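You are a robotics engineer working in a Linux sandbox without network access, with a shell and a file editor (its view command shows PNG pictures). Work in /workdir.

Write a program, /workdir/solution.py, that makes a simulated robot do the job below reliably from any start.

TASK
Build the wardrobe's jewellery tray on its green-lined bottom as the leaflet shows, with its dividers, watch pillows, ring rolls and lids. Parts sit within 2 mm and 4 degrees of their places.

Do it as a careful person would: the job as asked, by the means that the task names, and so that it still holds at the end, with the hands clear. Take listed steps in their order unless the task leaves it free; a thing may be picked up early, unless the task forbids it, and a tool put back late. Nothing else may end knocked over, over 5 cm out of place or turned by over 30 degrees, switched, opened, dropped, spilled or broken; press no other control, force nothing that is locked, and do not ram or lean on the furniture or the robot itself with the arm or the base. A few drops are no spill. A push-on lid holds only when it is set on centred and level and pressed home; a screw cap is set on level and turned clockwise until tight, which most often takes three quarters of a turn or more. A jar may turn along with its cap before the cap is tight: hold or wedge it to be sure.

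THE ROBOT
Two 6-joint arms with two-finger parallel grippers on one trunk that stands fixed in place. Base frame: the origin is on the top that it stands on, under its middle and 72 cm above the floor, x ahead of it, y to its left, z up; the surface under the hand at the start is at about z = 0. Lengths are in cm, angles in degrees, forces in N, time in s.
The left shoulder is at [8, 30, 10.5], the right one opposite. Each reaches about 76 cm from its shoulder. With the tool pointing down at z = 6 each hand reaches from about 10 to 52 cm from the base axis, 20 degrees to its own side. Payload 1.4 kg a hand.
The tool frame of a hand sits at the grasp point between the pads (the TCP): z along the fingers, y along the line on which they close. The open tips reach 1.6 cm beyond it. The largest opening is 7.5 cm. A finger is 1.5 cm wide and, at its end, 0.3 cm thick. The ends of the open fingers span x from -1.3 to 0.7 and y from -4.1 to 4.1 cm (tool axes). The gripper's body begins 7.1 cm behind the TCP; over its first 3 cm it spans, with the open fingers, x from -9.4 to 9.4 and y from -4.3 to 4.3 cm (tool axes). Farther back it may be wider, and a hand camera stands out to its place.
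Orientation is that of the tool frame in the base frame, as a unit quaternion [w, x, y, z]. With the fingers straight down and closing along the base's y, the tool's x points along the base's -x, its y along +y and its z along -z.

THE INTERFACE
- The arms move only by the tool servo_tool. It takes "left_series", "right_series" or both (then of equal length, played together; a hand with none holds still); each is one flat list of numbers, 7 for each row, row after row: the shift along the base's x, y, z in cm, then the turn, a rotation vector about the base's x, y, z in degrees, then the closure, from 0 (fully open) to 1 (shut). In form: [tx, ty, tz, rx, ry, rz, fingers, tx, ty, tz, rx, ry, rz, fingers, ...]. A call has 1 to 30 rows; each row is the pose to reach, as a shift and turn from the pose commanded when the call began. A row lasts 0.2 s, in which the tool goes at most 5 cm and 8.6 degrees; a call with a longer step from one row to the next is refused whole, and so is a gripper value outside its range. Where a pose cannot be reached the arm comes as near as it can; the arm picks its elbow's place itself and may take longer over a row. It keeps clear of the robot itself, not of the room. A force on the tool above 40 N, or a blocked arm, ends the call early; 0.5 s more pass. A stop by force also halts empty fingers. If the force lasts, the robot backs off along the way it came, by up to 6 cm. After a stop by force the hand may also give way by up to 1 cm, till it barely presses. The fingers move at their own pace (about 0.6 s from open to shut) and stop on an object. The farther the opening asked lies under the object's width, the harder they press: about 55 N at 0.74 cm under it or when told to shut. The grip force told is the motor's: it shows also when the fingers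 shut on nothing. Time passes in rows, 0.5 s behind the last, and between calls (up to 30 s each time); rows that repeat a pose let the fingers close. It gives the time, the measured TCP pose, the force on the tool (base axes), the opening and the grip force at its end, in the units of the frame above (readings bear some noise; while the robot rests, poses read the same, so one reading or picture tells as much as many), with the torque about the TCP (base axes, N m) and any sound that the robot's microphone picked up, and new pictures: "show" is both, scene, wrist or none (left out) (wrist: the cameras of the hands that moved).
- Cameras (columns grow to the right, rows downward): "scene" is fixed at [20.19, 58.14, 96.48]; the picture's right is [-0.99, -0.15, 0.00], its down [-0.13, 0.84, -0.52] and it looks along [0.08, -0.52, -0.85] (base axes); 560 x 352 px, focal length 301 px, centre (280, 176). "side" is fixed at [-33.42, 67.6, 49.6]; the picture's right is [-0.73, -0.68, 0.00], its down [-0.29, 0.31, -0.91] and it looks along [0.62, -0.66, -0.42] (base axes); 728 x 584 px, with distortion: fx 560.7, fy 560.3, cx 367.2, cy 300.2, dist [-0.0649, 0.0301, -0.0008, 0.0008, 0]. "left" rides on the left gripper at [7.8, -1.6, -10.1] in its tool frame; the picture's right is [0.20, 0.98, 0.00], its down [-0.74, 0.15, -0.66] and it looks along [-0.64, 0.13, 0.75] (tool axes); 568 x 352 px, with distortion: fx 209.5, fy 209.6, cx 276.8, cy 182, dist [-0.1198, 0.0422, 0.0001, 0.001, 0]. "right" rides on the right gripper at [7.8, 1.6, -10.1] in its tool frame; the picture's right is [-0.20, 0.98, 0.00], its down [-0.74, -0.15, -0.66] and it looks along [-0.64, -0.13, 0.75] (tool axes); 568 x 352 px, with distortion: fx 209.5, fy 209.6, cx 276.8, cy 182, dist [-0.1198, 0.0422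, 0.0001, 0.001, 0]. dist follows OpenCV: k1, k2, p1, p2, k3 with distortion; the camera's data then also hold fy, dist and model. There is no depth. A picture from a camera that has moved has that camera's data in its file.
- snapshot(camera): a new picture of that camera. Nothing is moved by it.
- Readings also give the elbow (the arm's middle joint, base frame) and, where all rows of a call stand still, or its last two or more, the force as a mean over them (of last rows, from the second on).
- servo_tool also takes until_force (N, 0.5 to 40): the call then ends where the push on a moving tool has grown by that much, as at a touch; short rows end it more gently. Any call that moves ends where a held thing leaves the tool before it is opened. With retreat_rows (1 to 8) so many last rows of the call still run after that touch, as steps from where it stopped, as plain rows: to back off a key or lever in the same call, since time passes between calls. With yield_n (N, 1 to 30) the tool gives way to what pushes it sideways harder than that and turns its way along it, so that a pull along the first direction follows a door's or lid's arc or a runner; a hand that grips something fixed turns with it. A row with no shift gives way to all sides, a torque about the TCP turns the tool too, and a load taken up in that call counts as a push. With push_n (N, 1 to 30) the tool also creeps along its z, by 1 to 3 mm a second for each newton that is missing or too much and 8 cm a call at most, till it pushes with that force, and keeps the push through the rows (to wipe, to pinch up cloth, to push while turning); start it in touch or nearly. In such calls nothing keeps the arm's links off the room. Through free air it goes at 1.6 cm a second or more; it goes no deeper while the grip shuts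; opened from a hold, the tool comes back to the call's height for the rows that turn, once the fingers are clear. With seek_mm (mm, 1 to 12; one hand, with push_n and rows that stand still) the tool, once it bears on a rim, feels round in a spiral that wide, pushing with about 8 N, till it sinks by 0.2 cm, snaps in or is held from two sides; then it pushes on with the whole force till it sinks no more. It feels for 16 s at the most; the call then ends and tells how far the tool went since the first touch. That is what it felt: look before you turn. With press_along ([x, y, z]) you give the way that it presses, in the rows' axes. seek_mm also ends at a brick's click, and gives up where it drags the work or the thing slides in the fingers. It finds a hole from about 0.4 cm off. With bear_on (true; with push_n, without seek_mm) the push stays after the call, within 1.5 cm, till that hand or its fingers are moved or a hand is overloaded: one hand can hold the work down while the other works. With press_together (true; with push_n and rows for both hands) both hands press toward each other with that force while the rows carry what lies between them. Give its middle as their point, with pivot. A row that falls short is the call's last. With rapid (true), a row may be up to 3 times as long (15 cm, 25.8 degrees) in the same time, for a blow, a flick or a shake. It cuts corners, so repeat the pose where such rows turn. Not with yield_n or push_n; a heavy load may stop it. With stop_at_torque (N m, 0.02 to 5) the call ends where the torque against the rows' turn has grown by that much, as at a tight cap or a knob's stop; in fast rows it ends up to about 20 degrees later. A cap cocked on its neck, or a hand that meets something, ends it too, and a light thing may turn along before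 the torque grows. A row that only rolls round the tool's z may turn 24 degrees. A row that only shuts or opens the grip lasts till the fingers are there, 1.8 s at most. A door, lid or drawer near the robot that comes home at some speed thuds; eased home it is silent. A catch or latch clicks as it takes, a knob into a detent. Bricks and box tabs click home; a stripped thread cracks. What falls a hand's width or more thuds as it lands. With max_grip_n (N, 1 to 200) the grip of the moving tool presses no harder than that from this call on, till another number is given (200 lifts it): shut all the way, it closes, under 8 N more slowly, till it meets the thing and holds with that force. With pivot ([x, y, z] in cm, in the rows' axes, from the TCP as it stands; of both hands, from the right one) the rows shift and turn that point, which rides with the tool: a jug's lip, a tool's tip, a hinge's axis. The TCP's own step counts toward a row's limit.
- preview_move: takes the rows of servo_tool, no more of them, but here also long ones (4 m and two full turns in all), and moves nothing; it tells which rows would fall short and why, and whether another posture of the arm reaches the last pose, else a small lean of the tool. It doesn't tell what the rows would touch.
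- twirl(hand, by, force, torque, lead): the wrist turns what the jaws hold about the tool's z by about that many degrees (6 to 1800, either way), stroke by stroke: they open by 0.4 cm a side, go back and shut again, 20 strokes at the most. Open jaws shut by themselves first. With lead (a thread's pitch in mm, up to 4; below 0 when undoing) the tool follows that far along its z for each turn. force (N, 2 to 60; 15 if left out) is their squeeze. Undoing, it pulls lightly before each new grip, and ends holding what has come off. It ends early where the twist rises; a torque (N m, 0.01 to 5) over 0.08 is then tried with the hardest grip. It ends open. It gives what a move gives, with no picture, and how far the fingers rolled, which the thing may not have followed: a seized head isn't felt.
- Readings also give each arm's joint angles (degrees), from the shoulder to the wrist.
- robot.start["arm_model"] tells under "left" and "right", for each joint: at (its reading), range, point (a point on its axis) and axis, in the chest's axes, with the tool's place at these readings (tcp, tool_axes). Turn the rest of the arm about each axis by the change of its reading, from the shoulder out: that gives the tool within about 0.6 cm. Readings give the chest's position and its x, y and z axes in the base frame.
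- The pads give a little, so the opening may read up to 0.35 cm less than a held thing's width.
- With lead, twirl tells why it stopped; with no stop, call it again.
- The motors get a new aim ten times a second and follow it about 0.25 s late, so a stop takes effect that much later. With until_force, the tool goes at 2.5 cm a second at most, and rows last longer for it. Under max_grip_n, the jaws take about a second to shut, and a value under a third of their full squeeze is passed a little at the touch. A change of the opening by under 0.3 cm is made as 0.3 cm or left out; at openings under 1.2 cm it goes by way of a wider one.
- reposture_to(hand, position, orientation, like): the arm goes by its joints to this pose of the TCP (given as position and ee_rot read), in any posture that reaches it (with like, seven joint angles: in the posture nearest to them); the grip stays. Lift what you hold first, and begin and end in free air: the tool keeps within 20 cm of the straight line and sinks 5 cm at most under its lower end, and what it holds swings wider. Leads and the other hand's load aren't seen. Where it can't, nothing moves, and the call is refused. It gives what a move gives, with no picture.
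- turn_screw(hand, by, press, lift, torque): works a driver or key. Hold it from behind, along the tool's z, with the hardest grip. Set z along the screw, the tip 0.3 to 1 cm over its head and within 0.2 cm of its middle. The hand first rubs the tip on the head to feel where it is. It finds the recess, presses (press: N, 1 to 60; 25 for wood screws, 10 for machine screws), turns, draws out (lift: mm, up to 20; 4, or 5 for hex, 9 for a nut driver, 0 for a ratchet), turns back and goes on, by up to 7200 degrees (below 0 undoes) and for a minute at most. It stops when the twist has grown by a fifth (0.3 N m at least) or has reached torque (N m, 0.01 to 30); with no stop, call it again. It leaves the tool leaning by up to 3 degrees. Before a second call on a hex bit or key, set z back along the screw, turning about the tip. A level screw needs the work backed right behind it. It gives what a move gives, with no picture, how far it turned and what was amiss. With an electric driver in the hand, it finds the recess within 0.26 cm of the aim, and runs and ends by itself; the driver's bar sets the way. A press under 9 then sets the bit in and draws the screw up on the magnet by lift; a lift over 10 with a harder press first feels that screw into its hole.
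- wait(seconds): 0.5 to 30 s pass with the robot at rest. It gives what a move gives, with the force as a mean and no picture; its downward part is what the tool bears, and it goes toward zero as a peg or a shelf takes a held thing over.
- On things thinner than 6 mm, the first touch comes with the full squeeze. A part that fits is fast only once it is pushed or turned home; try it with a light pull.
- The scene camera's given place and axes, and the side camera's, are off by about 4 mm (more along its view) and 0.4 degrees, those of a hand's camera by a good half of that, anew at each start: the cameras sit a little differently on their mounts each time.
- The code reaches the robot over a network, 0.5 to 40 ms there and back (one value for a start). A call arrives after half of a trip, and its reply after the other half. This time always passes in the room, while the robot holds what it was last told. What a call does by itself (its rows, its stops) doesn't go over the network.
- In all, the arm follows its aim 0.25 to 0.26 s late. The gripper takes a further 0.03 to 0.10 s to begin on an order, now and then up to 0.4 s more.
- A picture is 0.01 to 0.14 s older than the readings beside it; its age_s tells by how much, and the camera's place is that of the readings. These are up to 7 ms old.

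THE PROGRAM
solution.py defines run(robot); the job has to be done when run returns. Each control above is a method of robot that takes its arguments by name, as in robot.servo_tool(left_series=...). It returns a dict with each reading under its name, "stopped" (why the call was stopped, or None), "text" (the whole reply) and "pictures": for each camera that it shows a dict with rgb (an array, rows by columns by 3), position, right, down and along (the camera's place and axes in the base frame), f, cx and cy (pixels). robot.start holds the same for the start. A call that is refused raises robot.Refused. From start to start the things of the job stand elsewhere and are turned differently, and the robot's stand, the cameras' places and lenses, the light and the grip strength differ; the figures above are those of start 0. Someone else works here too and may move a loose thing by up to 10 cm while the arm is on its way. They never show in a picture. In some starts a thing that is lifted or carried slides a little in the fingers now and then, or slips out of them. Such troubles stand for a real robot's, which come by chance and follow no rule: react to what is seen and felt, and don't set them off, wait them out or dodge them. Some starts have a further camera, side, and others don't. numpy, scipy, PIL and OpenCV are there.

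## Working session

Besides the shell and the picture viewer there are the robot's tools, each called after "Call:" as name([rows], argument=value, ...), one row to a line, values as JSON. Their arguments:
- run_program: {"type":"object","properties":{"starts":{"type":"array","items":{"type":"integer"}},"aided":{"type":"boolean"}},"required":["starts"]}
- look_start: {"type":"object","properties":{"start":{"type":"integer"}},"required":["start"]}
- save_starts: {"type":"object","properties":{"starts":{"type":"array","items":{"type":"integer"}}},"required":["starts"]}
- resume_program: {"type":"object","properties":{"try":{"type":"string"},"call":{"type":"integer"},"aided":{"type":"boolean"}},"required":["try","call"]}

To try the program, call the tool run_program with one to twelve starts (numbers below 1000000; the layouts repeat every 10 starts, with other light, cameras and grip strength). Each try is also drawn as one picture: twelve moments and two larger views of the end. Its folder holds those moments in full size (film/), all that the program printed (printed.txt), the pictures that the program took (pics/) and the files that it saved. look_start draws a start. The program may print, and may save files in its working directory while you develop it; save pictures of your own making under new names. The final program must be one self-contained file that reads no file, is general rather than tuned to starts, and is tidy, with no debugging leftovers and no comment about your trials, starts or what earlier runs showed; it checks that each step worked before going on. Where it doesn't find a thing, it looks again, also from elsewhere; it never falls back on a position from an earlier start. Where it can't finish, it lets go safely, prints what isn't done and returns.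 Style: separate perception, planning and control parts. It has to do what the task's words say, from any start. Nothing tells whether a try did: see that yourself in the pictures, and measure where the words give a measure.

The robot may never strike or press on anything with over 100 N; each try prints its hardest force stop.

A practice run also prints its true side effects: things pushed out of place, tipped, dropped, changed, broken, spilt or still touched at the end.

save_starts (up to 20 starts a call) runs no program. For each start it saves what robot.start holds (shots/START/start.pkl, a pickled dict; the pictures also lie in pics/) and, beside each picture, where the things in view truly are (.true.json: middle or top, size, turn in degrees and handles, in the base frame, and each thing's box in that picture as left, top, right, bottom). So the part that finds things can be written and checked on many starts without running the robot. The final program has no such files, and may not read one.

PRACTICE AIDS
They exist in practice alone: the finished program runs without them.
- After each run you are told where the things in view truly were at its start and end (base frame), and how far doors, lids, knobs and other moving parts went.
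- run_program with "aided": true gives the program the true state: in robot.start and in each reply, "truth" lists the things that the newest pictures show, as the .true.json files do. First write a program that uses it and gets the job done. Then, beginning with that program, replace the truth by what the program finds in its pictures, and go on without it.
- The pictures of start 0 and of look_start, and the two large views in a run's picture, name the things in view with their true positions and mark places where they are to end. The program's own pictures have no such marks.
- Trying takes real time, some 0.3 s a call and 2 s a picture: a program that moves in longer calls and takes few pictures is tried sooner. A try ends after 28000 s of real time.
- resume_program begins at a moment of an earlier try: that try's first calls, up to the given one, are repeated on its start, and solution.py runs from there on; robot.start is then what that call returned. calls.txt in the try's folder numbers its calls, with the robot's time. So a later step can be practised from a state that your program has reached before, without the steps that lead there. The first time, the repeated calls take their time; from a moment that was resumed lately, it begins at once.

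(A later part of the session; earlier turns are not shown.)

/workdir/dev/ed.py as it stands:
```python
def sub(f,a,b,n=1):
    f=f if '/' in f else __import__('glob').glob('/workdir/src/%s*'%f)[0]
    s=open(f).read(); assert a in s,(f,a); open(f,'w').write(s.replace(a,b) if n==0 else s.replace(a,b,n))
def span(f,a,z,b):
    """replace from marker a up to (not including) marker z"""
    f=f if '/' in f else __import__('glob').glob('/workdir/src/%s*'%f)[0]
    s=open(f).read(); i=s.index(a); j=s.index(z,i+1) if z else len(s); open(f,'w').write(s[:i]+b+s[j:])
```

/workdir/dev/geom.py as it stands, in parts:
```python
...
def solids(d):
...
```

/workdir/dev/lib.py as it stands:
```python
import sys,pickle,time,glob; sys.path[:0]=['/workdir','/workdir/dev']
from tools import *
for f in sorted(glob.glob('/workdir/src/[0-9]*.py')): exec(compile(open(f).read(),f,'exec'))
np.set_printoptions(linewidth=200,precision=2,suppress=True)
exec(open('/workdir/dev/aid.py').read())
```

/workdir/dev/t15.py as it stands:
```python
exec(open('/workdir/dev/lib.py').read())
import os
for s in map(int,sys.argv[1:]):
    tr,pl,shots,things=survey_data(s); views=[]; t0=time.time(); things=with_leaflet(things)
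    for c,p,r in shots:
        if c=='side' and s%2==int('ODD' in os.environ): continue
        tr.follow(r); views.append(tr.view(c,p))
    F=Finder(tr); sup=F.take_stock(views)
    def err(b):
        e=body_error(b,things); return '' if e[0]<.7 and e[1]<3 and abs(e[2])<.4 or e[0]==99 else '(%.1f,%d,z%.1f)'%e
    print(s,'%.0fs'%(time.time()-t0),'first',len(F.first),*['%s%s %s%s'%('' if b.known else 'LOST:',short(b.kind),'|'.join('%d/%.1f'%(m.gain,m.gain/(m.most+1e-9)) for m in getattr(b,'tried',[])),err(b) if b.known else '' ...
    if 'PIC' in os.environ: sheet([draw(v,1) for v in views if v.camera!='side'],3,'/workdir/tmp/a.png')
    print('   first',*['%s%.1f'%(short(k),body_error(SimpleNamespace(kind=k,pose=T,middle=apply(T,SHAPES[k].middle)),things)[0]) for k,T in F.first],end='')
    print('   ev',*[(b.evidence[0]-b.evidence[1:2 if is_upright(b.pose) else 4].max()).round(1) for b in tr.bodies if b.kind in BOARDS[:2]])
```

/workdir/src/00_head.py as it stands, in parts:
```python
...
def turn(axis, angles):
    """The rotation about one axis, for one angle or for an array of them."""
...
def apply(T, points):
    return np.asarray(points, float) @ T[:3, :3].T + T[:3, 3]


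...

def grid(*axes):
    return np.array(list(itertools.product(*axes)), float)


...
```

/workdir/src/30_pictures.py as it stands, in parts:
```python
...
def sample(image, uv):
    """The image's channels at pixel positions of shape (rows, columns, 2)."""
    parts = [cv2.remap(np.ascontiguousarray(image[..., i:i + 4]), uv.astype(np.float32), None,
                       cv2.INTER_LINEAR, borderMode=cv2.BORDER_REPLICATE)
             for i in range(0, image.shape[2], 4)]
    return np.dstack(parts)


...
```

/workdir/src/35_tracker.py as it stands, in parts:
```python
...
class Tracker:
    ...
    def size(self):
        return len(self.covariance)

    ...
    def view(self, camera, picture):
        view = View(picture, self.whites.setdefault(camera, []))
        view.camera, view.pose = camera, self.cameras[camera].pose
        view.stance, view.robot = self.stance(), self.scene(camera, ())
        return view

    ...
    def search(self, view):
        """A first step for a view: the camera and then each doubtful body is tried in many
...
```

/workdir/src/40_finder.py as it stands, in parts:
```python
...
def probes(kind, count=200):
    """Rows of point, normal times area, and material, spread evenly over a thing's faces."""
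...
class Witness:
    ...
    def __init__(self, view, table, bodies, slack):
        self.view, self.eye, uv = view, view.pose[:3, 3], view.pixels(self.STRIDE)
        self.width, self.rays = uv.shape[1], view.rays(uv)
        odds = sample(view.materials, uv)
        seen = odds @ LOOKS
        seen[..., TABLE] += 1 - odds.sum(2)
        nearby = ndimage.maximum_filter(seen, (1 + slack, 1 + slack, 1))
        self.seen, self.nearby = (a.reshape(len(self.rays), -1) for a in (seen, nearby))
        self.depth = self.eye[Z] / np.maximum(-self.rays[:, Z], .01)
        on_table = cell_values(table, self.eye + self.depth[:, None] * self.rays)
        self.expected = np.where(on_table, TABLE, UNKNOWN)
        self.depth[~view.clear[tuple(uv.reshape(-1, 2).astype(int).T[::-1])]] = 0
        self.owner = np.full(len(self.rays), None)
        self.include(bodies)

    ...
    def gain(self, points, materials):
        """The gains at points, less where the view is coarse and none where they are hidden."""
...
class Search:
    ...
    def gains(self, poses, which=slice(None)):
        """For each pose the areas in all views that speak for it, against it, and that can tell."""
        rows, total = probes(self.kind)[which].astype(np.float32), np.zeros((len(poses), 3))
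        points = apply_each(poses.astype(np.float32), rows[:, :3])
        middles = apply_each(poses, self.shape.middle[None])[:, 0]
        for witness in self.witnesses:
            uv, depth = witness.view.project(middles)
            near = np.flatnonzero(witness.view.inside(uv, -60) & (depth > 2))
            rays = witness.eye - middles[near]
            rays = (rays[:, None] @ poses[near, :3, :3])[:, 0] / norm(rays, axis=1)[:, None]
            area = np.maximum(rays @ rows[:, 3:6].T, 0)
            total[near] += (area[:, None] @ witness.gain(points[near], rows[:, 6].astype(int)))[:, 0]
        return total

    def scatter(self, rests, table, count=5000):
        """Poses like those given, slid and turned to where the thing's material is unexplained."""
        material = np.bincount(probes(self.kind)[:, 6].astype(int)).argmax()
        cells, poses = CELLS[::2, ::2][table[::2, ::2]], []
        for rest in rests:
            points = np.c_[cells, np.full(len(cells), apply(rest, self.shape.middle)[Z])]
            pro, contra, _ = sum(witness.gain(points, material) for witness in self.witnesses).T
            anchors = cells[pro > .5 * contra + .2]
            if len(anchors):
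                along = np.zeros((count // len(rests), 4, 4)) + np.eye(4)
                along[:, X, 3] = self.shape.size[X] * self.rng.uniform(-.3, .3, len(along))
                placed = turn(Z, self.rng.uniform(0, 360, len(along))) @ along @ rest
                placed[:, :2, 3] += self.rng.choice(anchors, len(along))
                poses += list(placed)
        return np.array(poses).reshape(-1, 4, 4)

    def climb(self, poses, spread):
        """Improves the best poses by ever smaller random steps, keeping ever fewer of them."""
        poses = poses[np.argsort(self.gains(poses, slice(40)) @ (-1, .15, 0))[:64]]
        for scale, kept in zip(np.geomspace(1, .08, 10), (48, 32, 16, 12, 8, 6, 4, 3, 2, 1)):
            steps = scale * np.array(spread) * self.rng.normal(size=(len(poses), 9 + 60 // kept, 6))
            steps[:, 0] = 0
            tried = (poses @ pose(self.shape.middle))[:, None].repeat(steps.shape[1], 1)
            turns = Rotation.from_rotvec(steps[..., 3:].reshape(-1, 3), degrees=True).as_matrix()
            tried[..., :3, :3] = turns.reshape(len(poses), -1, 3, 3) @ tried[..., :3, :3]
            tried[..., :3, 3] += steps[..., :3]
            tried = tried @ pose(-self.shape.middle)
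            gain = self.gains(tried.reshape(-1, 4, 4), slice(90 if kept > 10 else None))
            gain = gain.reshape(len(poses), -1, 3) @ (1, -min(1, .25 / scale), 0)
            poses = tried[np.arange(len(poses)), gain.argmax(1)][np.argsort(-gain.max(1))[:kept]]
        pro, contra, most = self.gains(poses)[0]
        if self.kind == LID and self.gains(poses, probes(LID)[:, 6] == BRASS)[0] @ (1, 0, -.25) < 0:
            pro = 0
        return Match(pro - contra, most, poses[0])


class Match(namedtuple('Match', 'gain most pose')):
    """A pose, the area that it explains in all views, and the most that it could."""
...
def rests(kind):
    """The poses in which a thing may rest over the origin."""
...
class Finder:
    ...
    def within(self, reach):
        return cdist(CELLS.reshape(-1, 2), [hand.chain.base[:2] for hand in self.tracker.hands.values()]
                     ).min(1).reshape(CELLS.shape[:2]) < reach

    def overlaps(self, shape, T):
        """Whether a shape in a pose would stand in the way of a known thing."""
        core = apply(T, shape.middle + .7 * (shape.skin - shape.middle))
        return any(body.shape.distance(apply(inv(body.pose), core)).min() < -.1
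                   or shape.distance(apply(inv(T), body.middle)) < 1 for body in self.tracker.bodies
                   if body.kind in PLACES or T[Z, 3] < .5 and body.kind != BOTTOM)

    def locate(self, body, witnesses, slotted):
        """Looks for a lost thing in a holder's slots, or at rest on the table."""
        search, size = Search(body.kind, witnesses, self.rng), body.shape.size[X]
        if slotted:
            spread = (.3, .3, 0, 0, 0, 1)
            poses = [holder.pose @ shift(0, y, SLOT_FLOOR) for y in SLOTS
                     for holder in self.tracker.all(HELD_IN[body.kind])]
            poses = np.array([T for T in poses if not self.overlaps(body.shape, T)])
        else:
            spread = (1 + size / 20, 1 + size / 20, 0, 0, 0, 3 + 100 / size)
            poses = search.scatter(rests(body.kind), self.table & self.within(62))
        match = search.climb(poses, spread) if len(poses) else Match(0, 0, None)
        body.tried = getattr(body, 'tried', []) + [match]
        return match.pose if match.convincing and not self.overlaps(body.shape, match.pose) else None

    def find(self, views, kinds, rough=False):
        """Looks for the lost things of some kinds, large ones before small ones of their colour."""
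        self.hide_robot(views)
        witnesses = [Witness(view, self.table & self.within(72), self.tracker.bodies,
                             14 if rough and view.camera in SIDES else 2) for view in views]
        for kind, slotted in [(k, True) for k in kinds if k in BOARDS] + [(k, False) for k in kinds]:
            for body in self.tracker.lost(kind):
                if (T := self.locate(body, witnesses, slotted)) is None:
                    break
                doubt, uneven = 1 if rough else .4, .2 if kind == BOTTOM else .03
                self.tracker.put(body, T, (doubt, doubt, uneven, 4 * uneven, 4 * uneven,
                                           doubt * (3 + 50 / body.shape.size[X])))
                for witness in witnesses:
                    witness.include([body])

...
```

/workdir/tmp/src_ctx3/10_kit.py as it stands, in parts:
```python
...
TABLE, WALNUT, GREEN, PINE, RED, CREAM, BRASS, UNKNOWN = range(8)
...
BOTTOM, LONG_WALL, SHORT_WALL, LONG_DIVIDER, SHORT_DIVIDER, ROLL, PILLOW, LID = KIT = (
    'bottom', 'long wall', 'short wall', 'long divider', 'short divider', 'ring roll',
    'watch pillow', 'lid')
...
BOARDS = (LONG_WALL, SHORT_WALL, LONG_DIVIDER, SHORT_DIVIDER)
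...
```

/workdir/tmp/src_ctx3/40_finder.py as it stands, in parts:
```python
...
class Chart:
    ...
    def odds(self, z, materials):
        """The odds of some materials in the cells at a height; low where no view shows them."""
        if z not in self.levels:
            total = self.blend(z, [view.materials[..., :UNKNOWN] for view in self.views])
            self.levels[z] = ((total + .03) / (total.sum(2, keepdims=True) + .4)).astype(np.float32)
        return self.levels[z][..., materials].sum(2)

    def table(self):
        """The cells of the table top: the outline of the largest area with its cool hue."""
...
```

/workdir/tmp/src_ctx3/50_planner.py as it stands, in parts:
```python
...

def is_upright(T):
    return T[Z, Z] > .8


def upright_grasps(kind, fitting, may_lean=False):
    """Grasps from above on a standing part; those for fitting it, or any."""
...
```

View /workdir/tmp/a.png

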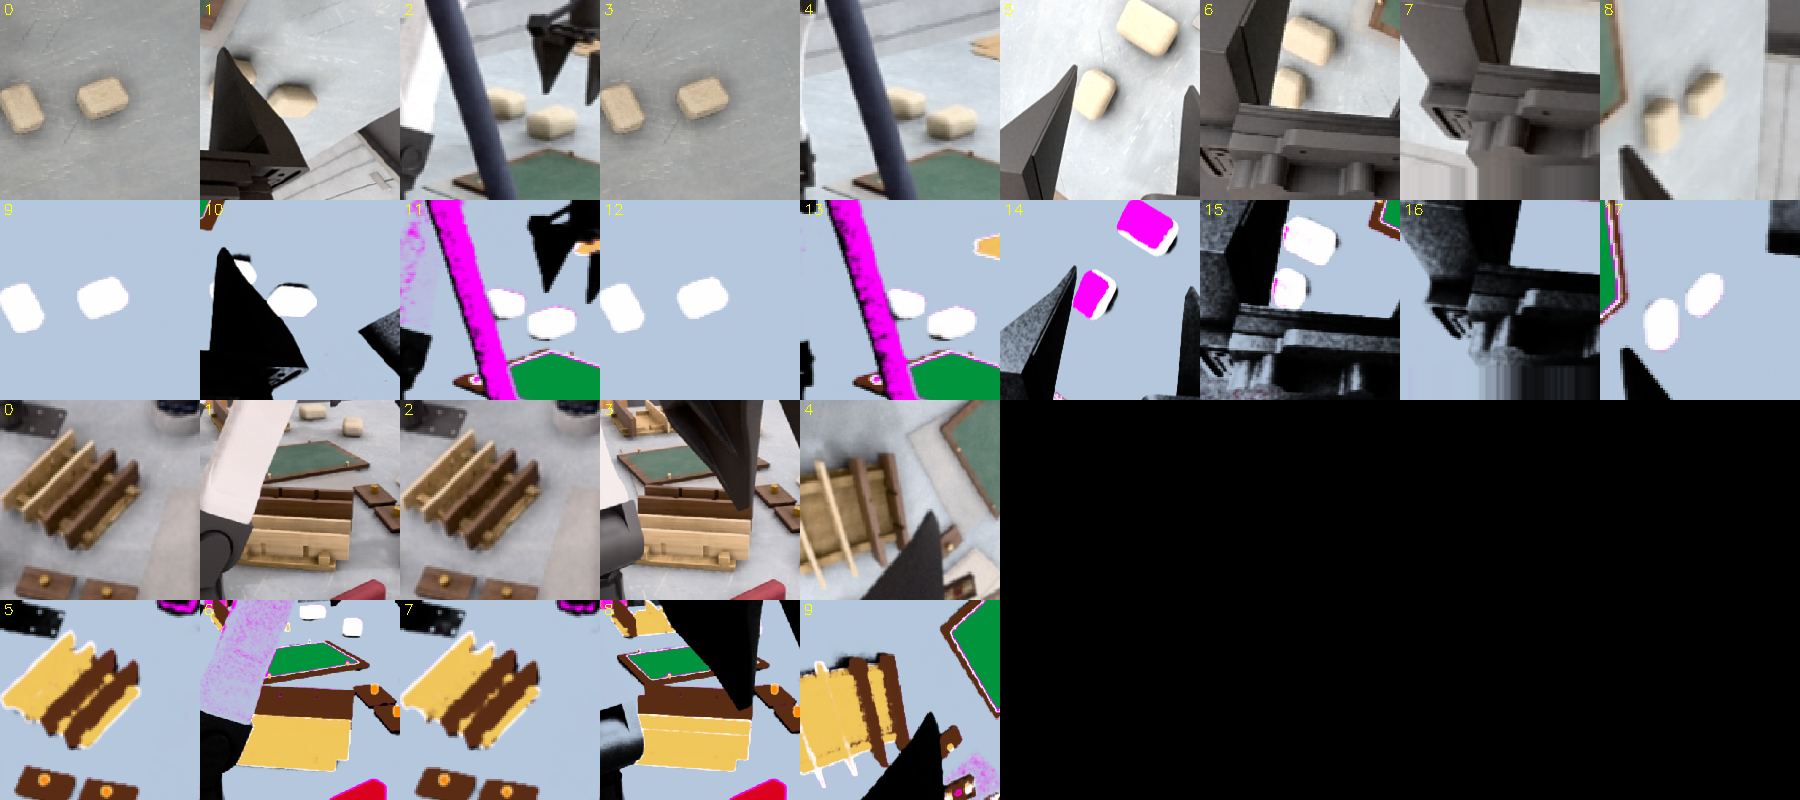

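```bash
cd /workdir && python - <<'EOF'
exec(open('dev/ed.py').read())
sub('40',"        seen[..., TABLE] += 1 - odds.sum(2)\n","        seen[..., CREAM] += (1 - odds.sum(2)) * (sample(view.warmth[..., None], uv)[..., 0] > .12)\n")
sub('40',"[(k, True) for k in kinds if k in BOARDS] + [(k, False) for k in kinds]","2 * [(k, True) for k in kinds[::-1] if k in BOARDS] + [(k, False) for k in kinds]")
sub('40',"""        material = np.bincount(probes(self.kind)[:, 6].astype(int)).argmax()
        cells, poses""","""        core = self.shape.solids[{BOTTOM: 1, LID: -1}.get(self.kind, 0)]
        cells, poses""")
sub('40',"apply(rest, self.shape.middle)[Z])]","apply(rest, core.cloud)[:, Z].mean())]")
sub('40',"witness.gain(points, material)","witness.gain(points, core.material)")
sub('40',"self.shape.size[X] * self.rng.uniform(-.3, .3","core.high[X] * self.rng.uniform(-.6, .6")
sub('40',"""        area = np.maximum(rays @ rows[:, 3:6].T, 0)""","""        area = np.maximum(rays @ rows[:, 3:6].T, 0) * np.where(rows[:, 6] == BRASS, 6, 1)""")
sub('40',"""        else:
            spread = (1 + size / 20, 1 + size / 20, 0, 0, 0, 3 + 100 / size)
            poses = search.scatter(rests(body.kind), self.table & self.within(62))
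        match = search.climb(poses, spread) if len(poses) else Match(0, 0, None)
        body.tried = getattr(body, 'tried', []) + [match]
        return match.pose if match.convincing and not self.overlaps(body.shape, match.pose) else None
""","""            starts = [np.array([T for T in poses if not self.overlaps(body.shape, T)])]
        else:
            spread = (1 + size / 20, 1 + size / 20, 0, 0, 0, 3 + 100 / size)
            starts = [search.scatter(rest, self.table & self.within(62)) for rest in rests(body.kind)]
        matches = [search.climb(poses, spread) for poses in starts if len(poses)]
        body.tried = getattr(body, 'tried', []) + matches
        matches = [m for m in matches if m.convincing and not self.overlaps(body.shape, m.pose)]
        return max(matches, key=lambda m: m.gain * (1.4 if is_upright(m.pose) else 1)).pose \\
            if matches else None
""")
sub('40',"            poses = np.array([T for T in poses if not self.overlaps(body.shape, T)])\n","")
span('40',"    def scatter(","    def climb(",'''    def scatter(self, rest, table, count=3000):
        """Poses like a given one, slid and turned to where the thing's colour is unexplained."""
        core = self.shape.solids[{BOTTOM: 1, LID: -1}.get(self.kind, 0)]
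        cells = CELLS[::2, ::2][table[::2, ::2]]
        points = np.c_[cells, np.full(len(cells), apply(rest, core.cloud)[:, Z].mean())]
        pro, contra, _ = sum(witness.gain(points, core.material) for witness in self.witnesses).T
        anchors = cells[pro > .5 * contra + .2]
        if not len(anchors):
            return []
        poses = np.tile(rest, (count, 1, 1))
        poses[:, X, 3] += core.high[X] * self.rng.uniform(-.6, .6, count)
        poses = turn(Z, self.rng.uniform(0, 360, count)) @ poses
        poses[:, :2, 3] += self.rng.choice(anchors, count)
        return poses

''')
sub('50','''def is_upright(T):
    return T[Z, Z] > .8


''','')
sub('00','def grid(','''def is_upright(T):
    return T[Z, Z] > .8


def grid(''')
sub('dev/t15.py',"for m in getattr(b,'tried',[])","for m in getattr(b,'tried',[])[-2:]")
EOF
(PIC=1 python dev/t15.py 40 41 42 43 49 > tmp/o1 2>&1 &  python dev/t15.py 44 45 46 47 48 > tmp/o2 2>&1; wait; cat tmp/o1 tmp/o2 | grep -v "^   first")
```

```text
40 46s first 8 bbo 974/0.8|999/0.9 lwa 180/0.8 lwa 170/0.9 swa 113/0.9 swa 99/0.8 ldi 44/0.9 ldi 22/0.9 sdi 24/0.9(1.0,1,z-0.0) sdi 16/0.8 rro 55/0.8|45/0.5 rro 52/0.8|41/0.5 wpi 162/0.8|124/0.7 wpi 85/0.8|70/0.7 lli 145/0.9 lli 107/0.8 lho 870/0.7|815/0.7 sho 605/0.8|540/0.7 lle 
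41 54s first 8 bbo 980/0.8|1055/0.9 lwa 197/0.9 lwa 89/0.8|-122/-0.5 swa 262/0.9 swa 153/0.8 ldi 36/0.9 ldi 27/0.9 sdi 55/0.9 sdi 33/0.9 rro 86/0.8|75/0.7 rro 79/0.8|65/0.6 wpi 142/0.7|101/0.5 wpi 125/0.9|92/0.6 lli 176/0.8 lli 163/0.8 lho 663/0.8|675/0.8 sho 547/0.6|517/0.6 lle (2.0,3,z0.0)
42 40s first 8 bbo 1445/0.9|1584/0.9 lwa 202/0.7 lwa 216/0.9|-33/-0.1 swa 93/0.9 swa 84/0.9 ldi 40/0.9 ldi 27/0.7 sdi 27/0.9 sdi 21/0.8 rro 69/0.8|64/0.7 rro 66/0.8|62/0.7 wpi 118/0.9|89/0.7 wpi 100/0.9|92/0.9 lli 137/0.8 lli 91/0.9 lho 685/0.8|707/0.8 sho 581/0.8|536/0.7 lle (1.0,1,z0.0)
43 52s first 8 bbo 1285/0.8|1440/0.9 lwa 198/0.9 lwa 428/0.9|323/0.7 swa 104/0.8 swa 97/0.8 ldi 56/0.9 ldi 29/0.8 sdi 27/0.9 sdi 23/0.9 rro 97/0.8|82/0.7 rro 93/0.8|82/0.7 wpi 160/0.9|130/0.7 wpi 121/0.9|113/0.9 lli 171/0.8 lli 117/0.9 lho 911/0.8|911/0.8 sho 594/0.8|584/0.8 lle (0.9,2,z0.0)
49 54s first 8 bbo 1353/0.8|1550/0.9 lwa 201/0.9 lwa 115/0.9|101/0.7 swa 198/0.9 swa 95/0.9 ldi 36/0.9 ldi 31/0.9 sdi 29/0.9 sdi 21/0.7 rro 115/0.8|98/0.7 rro 110/0.8|91/0.6 wpi 141/0.8|114/0.7 wpi 141/0.9|114/0.8 lli 224/0.9 lli 205/0.9 lho 716/0.9|761/0.8 sho 615/0.7|622/0.7 lle (0.8,3,z0.0)
44 43s first 7 bbo 874/0.7|983/0.9 lwa 175/0.9 lwa 126/0.8 swa 111/0.9 swa 103/0.8 ldi 33/0.9 ldi 21/0.9 sdi 18/0.7 sdi 12/0.8 rro 87/0.8|79/0.6 rro 58/0.8|47/0.6 wpi 94/0.9|81/0.8 wpi 94/0.8|69/0.7 lli 131/0.8 lli 104/0.9 lho 578/0.7|557/0.7 sho 447/0.6|424/0.6 lle (0.9,2,z0.0)
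45 57s first 8 bbo 1481/0.8|1713/0.9 lwa 252/0.9 lwa 355/0.9|166/0.4 swa 118/0.9 swa 65/0.9 ldi 77/0.8 ldi 48/0.9 sdi 36/0.8 sdi 10/0.5 rro 76/0.8|59/0.5 rro 69/0.8|53/0.5 wpi 138/0.7|113/0.6 wpi 99/0.7|59/0.4 lli 113/0.7 lli 114/0.8 lho 943/0.8|962/0.8 sho 410/0.6|394/0.6 lle (0.7,4,z0.0)
46 43s first 8 bbo 1504/0.9|1573/0.9 lwa 158/0.9 lwa 128/0.9|166/0.9(1.8,179,z1.6) swa 87/0.8 swa 56/0.8 ldi 27/0.9 ldi 26/0.8 sdi 7/0.9 sdi 6/0.9 rro 83/0.8|80/0.7 rro 82/0.9|72/0.7 wpi 126/0.9|107/0.8 wpi 123/0.9|108/0.8 lli 222/0.9 lli 138/0.9 lho 535/0.7|508/0.7 sho 439/0.8|407/0.8 lle 
47 54s first 8 bbo 1446/0.9|1529/0.9 lwa 291/0.9 lwa 257/0.9|-28/-0.1 swa 188/0.9 swa 93/0.6 ldi 62/0.9 ldi 44/0.9 sdi 52/0.6 sdi 17/0.7 rro 90/0.8|70/0.5 rro 67/0.8|61/0.7 wpi 191/0.9|140/0.7 wpi 136/0.9|91/0.6 lli 237/0.8 lli 188/0.8 lho 904/0.9|880/0.9 sho 504/0.7|447/0.6 lle 
48 45s first 8 bbo 1388/0.9|1475/0.9 lwa 258/0.9|108/0.4 lwa 216/0.9|105/0.4 swa 122/0.8 swa 94/0.7(0.7,0,z-0.1) ldi 52/0.9 ldi 46/0.9 sdi 29/0.9 sdi 16/0.8 rro 95/0.8|74/0.6(0.7,0,z0.0) rro 90/0.8|76/0.6(0.8,0,z-0.0) wpi 116/0.9|100/0.8 wpi 90/0.8|81/0.7(0.4,4,z0.0) lli 188/0.8 lli 164/0.8 lho 919/0.9|930/1.0 sho 451/0.7|399/0.7(0.7,0,z-0.0) lle (1.4,2,z0.0)
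```

```bash
cd /workdir && grep -h "lead\|hover\|down\|near\|far\|placed\|True\|False" runs/010_start0/log.txt | cut -c1-150 | sed -n '1,34p;120,175p'
```

```text
[129|59|0] long divider left True 31.09 35.42 2.66
[132|60|282]     lead 13 dq 0.09 -0.23 -0.32 0.14 0.00 -0.10 q -8 -5 121 60 91 90 F 2 -1 1 w 3.01
[134|61|286]     lead 10 dq 0.19 -0.41 -0.22 0.36 0.01 0.05 q -8 -3 126 54 91 90 F 1 0 2 w 3.01
[136|62|288]     lead 7 dq 0.18 0.09 -0.07 0.15 -0.04 -0.06 q -8 -3 126 53 91 90 F -1 0 -1 w 3.01
[138|63|290]     lead 7 dq 0.17 0.21 -0.14 0.06 -0.04 0.09 q -8 -3 126 53 91 90 F -1 0 0 w 3.01
[141|64|294]     lead 7 dq 0.14 0.40 0.27 -0.22 -0.02 0.06 q -8 -5 119 64 91 90 F 1 1 0 w 0.5
[145|66|303]     lead 13 dq -0.14 0.21 -0.18 0.14 -0.09 -0.02 q 65 26 78 73 92 87 F 0 1 0 w 0.5
[146|67|303] hover -0.29 -0.00 -0.43 -0.27 -0.07 -1.43
[147|67|306]     lead 10 dq -0.07 0.29 0.06 -0.05 0.07 -0.28 q 65 26 78 72 92 87 F 1 -1 0 w 0.5
[148|68|306] hover -0.21 -0.10 -0.29 -0.19 -0.03 -1.29
[149|68|312]     lead 24 dq -0.02 0.23 -0.13 0.16 0.02 -0.19 q 65 26 80 70 92 87 F 1 -3 1 w 0.5
[150|69|312] near -0.18 -0.09 0.87 -0.16 0.02 -0.18
[151|69|319]     lead 28 dq 0.08 -0.22 0.15 -0.05 0.38 0.09 q 64 26 81 69 90 86 F -1 0 0 w 0.5
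[152|70|319] far -0.04 -0.06 0.70 -0.04 0.04 0.53
[153|70|326]     lead 28 dq 0.02 -0.25 -0.19 0.29 -0.03 -0.20 q 64 28 88 60 90 86 F 2 -2 1 w 0.5
[154|71|326] down -0.04 -0.06 4.63 -0.04 0.04 4.60
[155|71|328]     lead 4 dq -0.03 0.08 -0.05 -0.02 -0.08 -0.02 q 64 28 88 60 90 86 F 1 1 0 w 0.5
[157|71|332]     lead 6 dq -0.10 0.42 0.50 -0.33 -0.05 0.02 q 64 27 83 67 90 86 F -1 2 -2 w 1.51
[158|72|332] placed -0.03 -0.05 -0.14 -0.25 0.21 -0.30
[158|72|332] short divider right True 27.63 -33.25 2.70
[162|73|346]     lead 13 dq 0.00 -0.15 -0.09 0.21 0.10 -0.21 q 8 -4 121 62 89 7 F 0 0 -1 w 3.04
[164|74|349]     lead 10 dq 0.01 -0.01 -0.28 0.23 0.05 -0.03 q 8 -2 126 55 89 7 F 1 -1 0 w 3.04
[167|75|353]     lead 7 dq 0.06 0.51 0.27 -0.13 0.07 0.01 q 8 -4 118 65 89 8 F 0 1 -1 w 0.5
[171|77|362]     lead 13 dq 0.14 0.01 -0.34 0.28 -0.15 -0.12 q -65 10 98 68 92 44 F 0 0 0 w 0.5
[172|78|362] hover -0.07 -0.04 -0.67 -0.05 -0.07 -1.52
[173|78|365]     lead 10 dq 0.16 0.22 0.10 0.02 -0.03 -0.01 q -65 10 99 68 92 44 F -1 -2 -1 w 0.5
[174|79|365] hover -0.09 0.05 -0.40 -0.07 0.06 -1.24
[175|79|371]     lead 24 dq -0.10 0.02 0.08 -0.04 -0.11 0.05 q -65 9 101 65 93 45 F 0 0 -1 w 0.5
[176|80|371] near -0.13 0.01 0.74 -0.11 0.06 -0.12
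[177|80|378]     lead 28 dq 0.24 -0.34 0.43 -0.36 0.50 0.28 q -66 11 100 66 91 43 F -1 -2 0 w 0.5
[178|81|378] far -0.01 0.02 0.81 -0.01 0.01 0.78
[179|81|385]     lead 28 dq 0.06 -0.38 -0.30 0.45 -0.05 0.01 q -67 13 107 57 91 43 F 0 2 3 w 0.5
[180|82|385] down -0.05 0.01 4.59 -0.05 -0.01 4.54
[181|82|387]     lead 4 dq 0.15 0.03 -0.05 0.12 -0.08 0.02 q -66 13 107 57 91 43 F 0 -3 0 w 0.5
[308|137|660] placed -0.01 0.07 0.10 -1.23 -0.11 0.08
[308|137|660] watch pillow left True 53.05 7.45 1.94
[312|138|670]     lead 8 dq 0.05 -0.00 -0.76 -0.52 0.18 0.02 q 35 58 34 82 100 -98 F -4 3 -1 w 6.96
[314|139|673]     lead 10 dq 0.05 0.32 0.06 0.12 0.15 -0.02 q 34 57 44 75 100 -99 F -4 2 -1 w 6.96
[317|140|678]     lead 6 dq 0.06 -0.08 -0.44 -4.18 0.03 0.03 q 34 59 29 81 100 -99 F -6 6 -3 w 4.96
[321|142|685]     lead 13 dq 0.01 0.09 -0.03 0.07 -0.04 0.02 q 60 20 90 65 100 -99 F 0 1 0 w 4.96
[322|143|685] hover -0.14 0.13 4.78 0.44 0.37 0.13
[323|143|688]     lead 10 dq 0.09 0.36 -0.31 0.22 -0.11 0.18 q 60 21 90 65 100 -99 F -1 2 -1 w 4.96
[324|144|688] hover -0.12 0.01 4.82 0.36 0.22 0.08
[325|144|695]     lead 28 dq 0.08 -0.59 -0.72 0.83 0.12 0.11 q 60 21 95 58 100 -99 F 0 0 3 w 4.96
[326|145|695] down -0.06 -0.08 2.29 -0.42 -0.10 0.00
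[327|145|699]     lead 14 dq 0.09 0.49 0.13 0.04 0.02 -0.02 q 60 21 90 65 100 -99 F 0 -2 -1 w 4.96
[328|146|699] hover -0.15 0.10 4.59 0.65 0.22 -0.07
[329|146|706]     lead 28 dq -0.07 -0.51 -0.77 0.81 0.06 0.11 q 60 21 95 58 100 -99 F -3 3 2 w 4.96
[330|147|706] down -0.06 -0.10 2.29 -0.45 -0.16 -0.08
[331|147|710]     lead 14 dq 0.05 0.39 0.23 0.04 -0.14 -0.17 q 60 21 90 65 100 -99 F 1 -1 0 w 4.96
[332|148|710] hover -0.17 0.13 4.60 0.68 0.27 -0.24
[333|148|717]     lead 28 dq 0.17 -0.45 -0.85 0.92 0.10 0.00 q 60 21 95 58 100 -99 F 0 0 4 w 4.96
[334|149|717] down -0.07 -0.11 2.29 -0.48 -0.04 -0.12
[335|149|721]     lead 14 dq 0.01 0.46 0.23 0.04 -0.13 -0.18 q 60 21 90 65 100 -99 F -1 1 -2 w 4.96
[336|150|721] hover -0.12 0.14 4.59 0.70 0.29 -0.21
[337|150|728]     lead 28 dq 0.06 -0.49 -0.82 0.88 -0.07 -0.08 q 60 21 95 58 100 -99 F 0 -1 3 w 4.96
[338|151|728] down -0.05 -0.13 2.30 -0.53 -0.01 -0.11
[339|151|732]     lead 14 dq 0.08 0.44 0.31 0.01 0.00 0.06 q 60 21 90 65 100 -99 F -1 2 0 w 4.96
[340|152|732] hover -0.11 0.15 4.56 0.64 0.23 -0.02
[341|152|739]     lead 28 dq -0.01 -0.61 -0.66 0.72 -0.02 -0.13 q 60 21 95 58 100 -99 F 1 -1 4 w 4.96
[342|153|739] down 0.01 -0.12 2.30 -0.52 -0.14 -0.10
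[343|153|743]     lead 14 dq 0.17 0.46 0.06 0.17 -0.05 -0.07 q 60 21 90 65 100 -99 F -1 2 0 w 4.96
[344|154|743] hover -0.13 0.10 4.67 0.63 0.21 -0.12
[345|154|750]     lead 28 dq 0.01 -0.46 -0.83 0.93 0.05 0.09 q 60 21 95 58 100 -99 F 1 -2 4 w 4.96
[346|155|750] down 0.01 -0.10 2.31 -0.41 -0.13 0.03
[347|155|753]     lead 4 dq -0.01 0.00 -0.01 0.05 -0.00 0.03 q 60 21 95 59 101 -99 F 0 0 1 w 4.96
[349|155|756]     lead 6 dq -0.24 0.59 0.46 -0.41 0.01 -0.14 q 60 20 89 66 101 -98 F 1 -2 -1 w 5.96
[350|156|756] placed 0.03 -0.07 0.16 1.53 0.66 0.27
[350|156|756] lid right True 42.74 -24.28 1.23
[356|157|778]     lead 13 dq 0.19 -0.38 -0.31 0.14 -0.00 -0.09 q -16 25 90 63 90 69 F 1 0 1 w 3.44
[358|158|781]     lead 9 dq 0.14 -0.31 -0.11 0.04 -0.05 -0.09 q -16 26 94 58 90 69 F -2 0 0 w 3.44
[361|159|785]     lead 7 dq 0.10 0.73 0.52 -0.25 0.15 0.04 q -16 25 87 67 90 69 F -3 -1 -3 w 1.15
[365|161|793]     lead 13 dq 0.17 0.07 -0.10 0.05 -0.05 -0.01 q -45 15 94 68 90 -25 F -1 0 0 w 1.15
[366|162|793] hover 0.00 0.06 1.77 0.01 -0.16 -0.14
[367|162|796]     lead 10 dq 0.17 0.23 0.30 -0.04 0.02 -0.01 q -45 16 94 68 90 -25 F -2 -2 -2 w 1.15
[368|163|796] hover 0.11 0.11 1.59 0.19 -0.42 -0.16
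[369|163|803]     lead 28 dq 0.09 -0.25 -0.05 0.02 -0.11 -0.09 q -45 16 98 63 90 -25 F 1 1 4 w 1.15
[370|164|803] down -0.04 0.04 -0.17 -0.02 0.15 -0.17
[371|164|806]     lead 4 dq 0.03 -0.10 0.12 -0.15 -0.04 -0.08 q -45 16 98 63 90 -26 F 1 0 0 w 1.15
[373|164|809]     lead 6 dq 0.07 0.33 0.44 -0.24 0.01 -0.05 q -45 15 92 71 90 -25 F 0 0 -1 w 2.15
[374|165|809] placed 0.00 0.03 -0.26 -0.28 0.98 -0.11
[374|165|809] lid right True 41.30 -46.20 1.26
[377|166|818]     lead 13 dq 0.09 -0.17 -0.08 0.03 -0.04 -0.10 q 30 32 79 67 89 -51 F 2 -1 1 w 3.65
[379|167|821]     lead 9 dq 0.09 -0.18 -0.20 0.19 0.07 -0.08 q 30 33 83 62 89 -51 F 0 0 -1 w 3.65
[382|168|825]     lead 7 dq 0.18 0.62 0.82 -0.58 0.04 0.08 q 30 33 76 71 89 -51 F 0 -1 -1 w 1.15
[386|170|834]     lead 13 dq 0.09 0.11 0.32 -0.13 -0.05 0.03 q -60 30 74 74 90 -41 F 0 -2 -1 w 1.15
[387|171|834] hover 0.00 0.11 1.60 0.21 0.09 -0.06
[388|171|837]     lead 10 dq 0.08 0.01 0.39 -0.23 -0.13 0.04 q -60 30 74 74 90 -41 F 2 1 -1 w 1.15
[389|172|837] hover 0.01 0.13 1.62 0.26 0.08 -0.02
[390|172|844]     lead 28 dq 0.00 -0.18 -0.06 0.07 -0.01 0.09 q -60 30 77 70 91 -41 F 1 1 1 w 1.15
```

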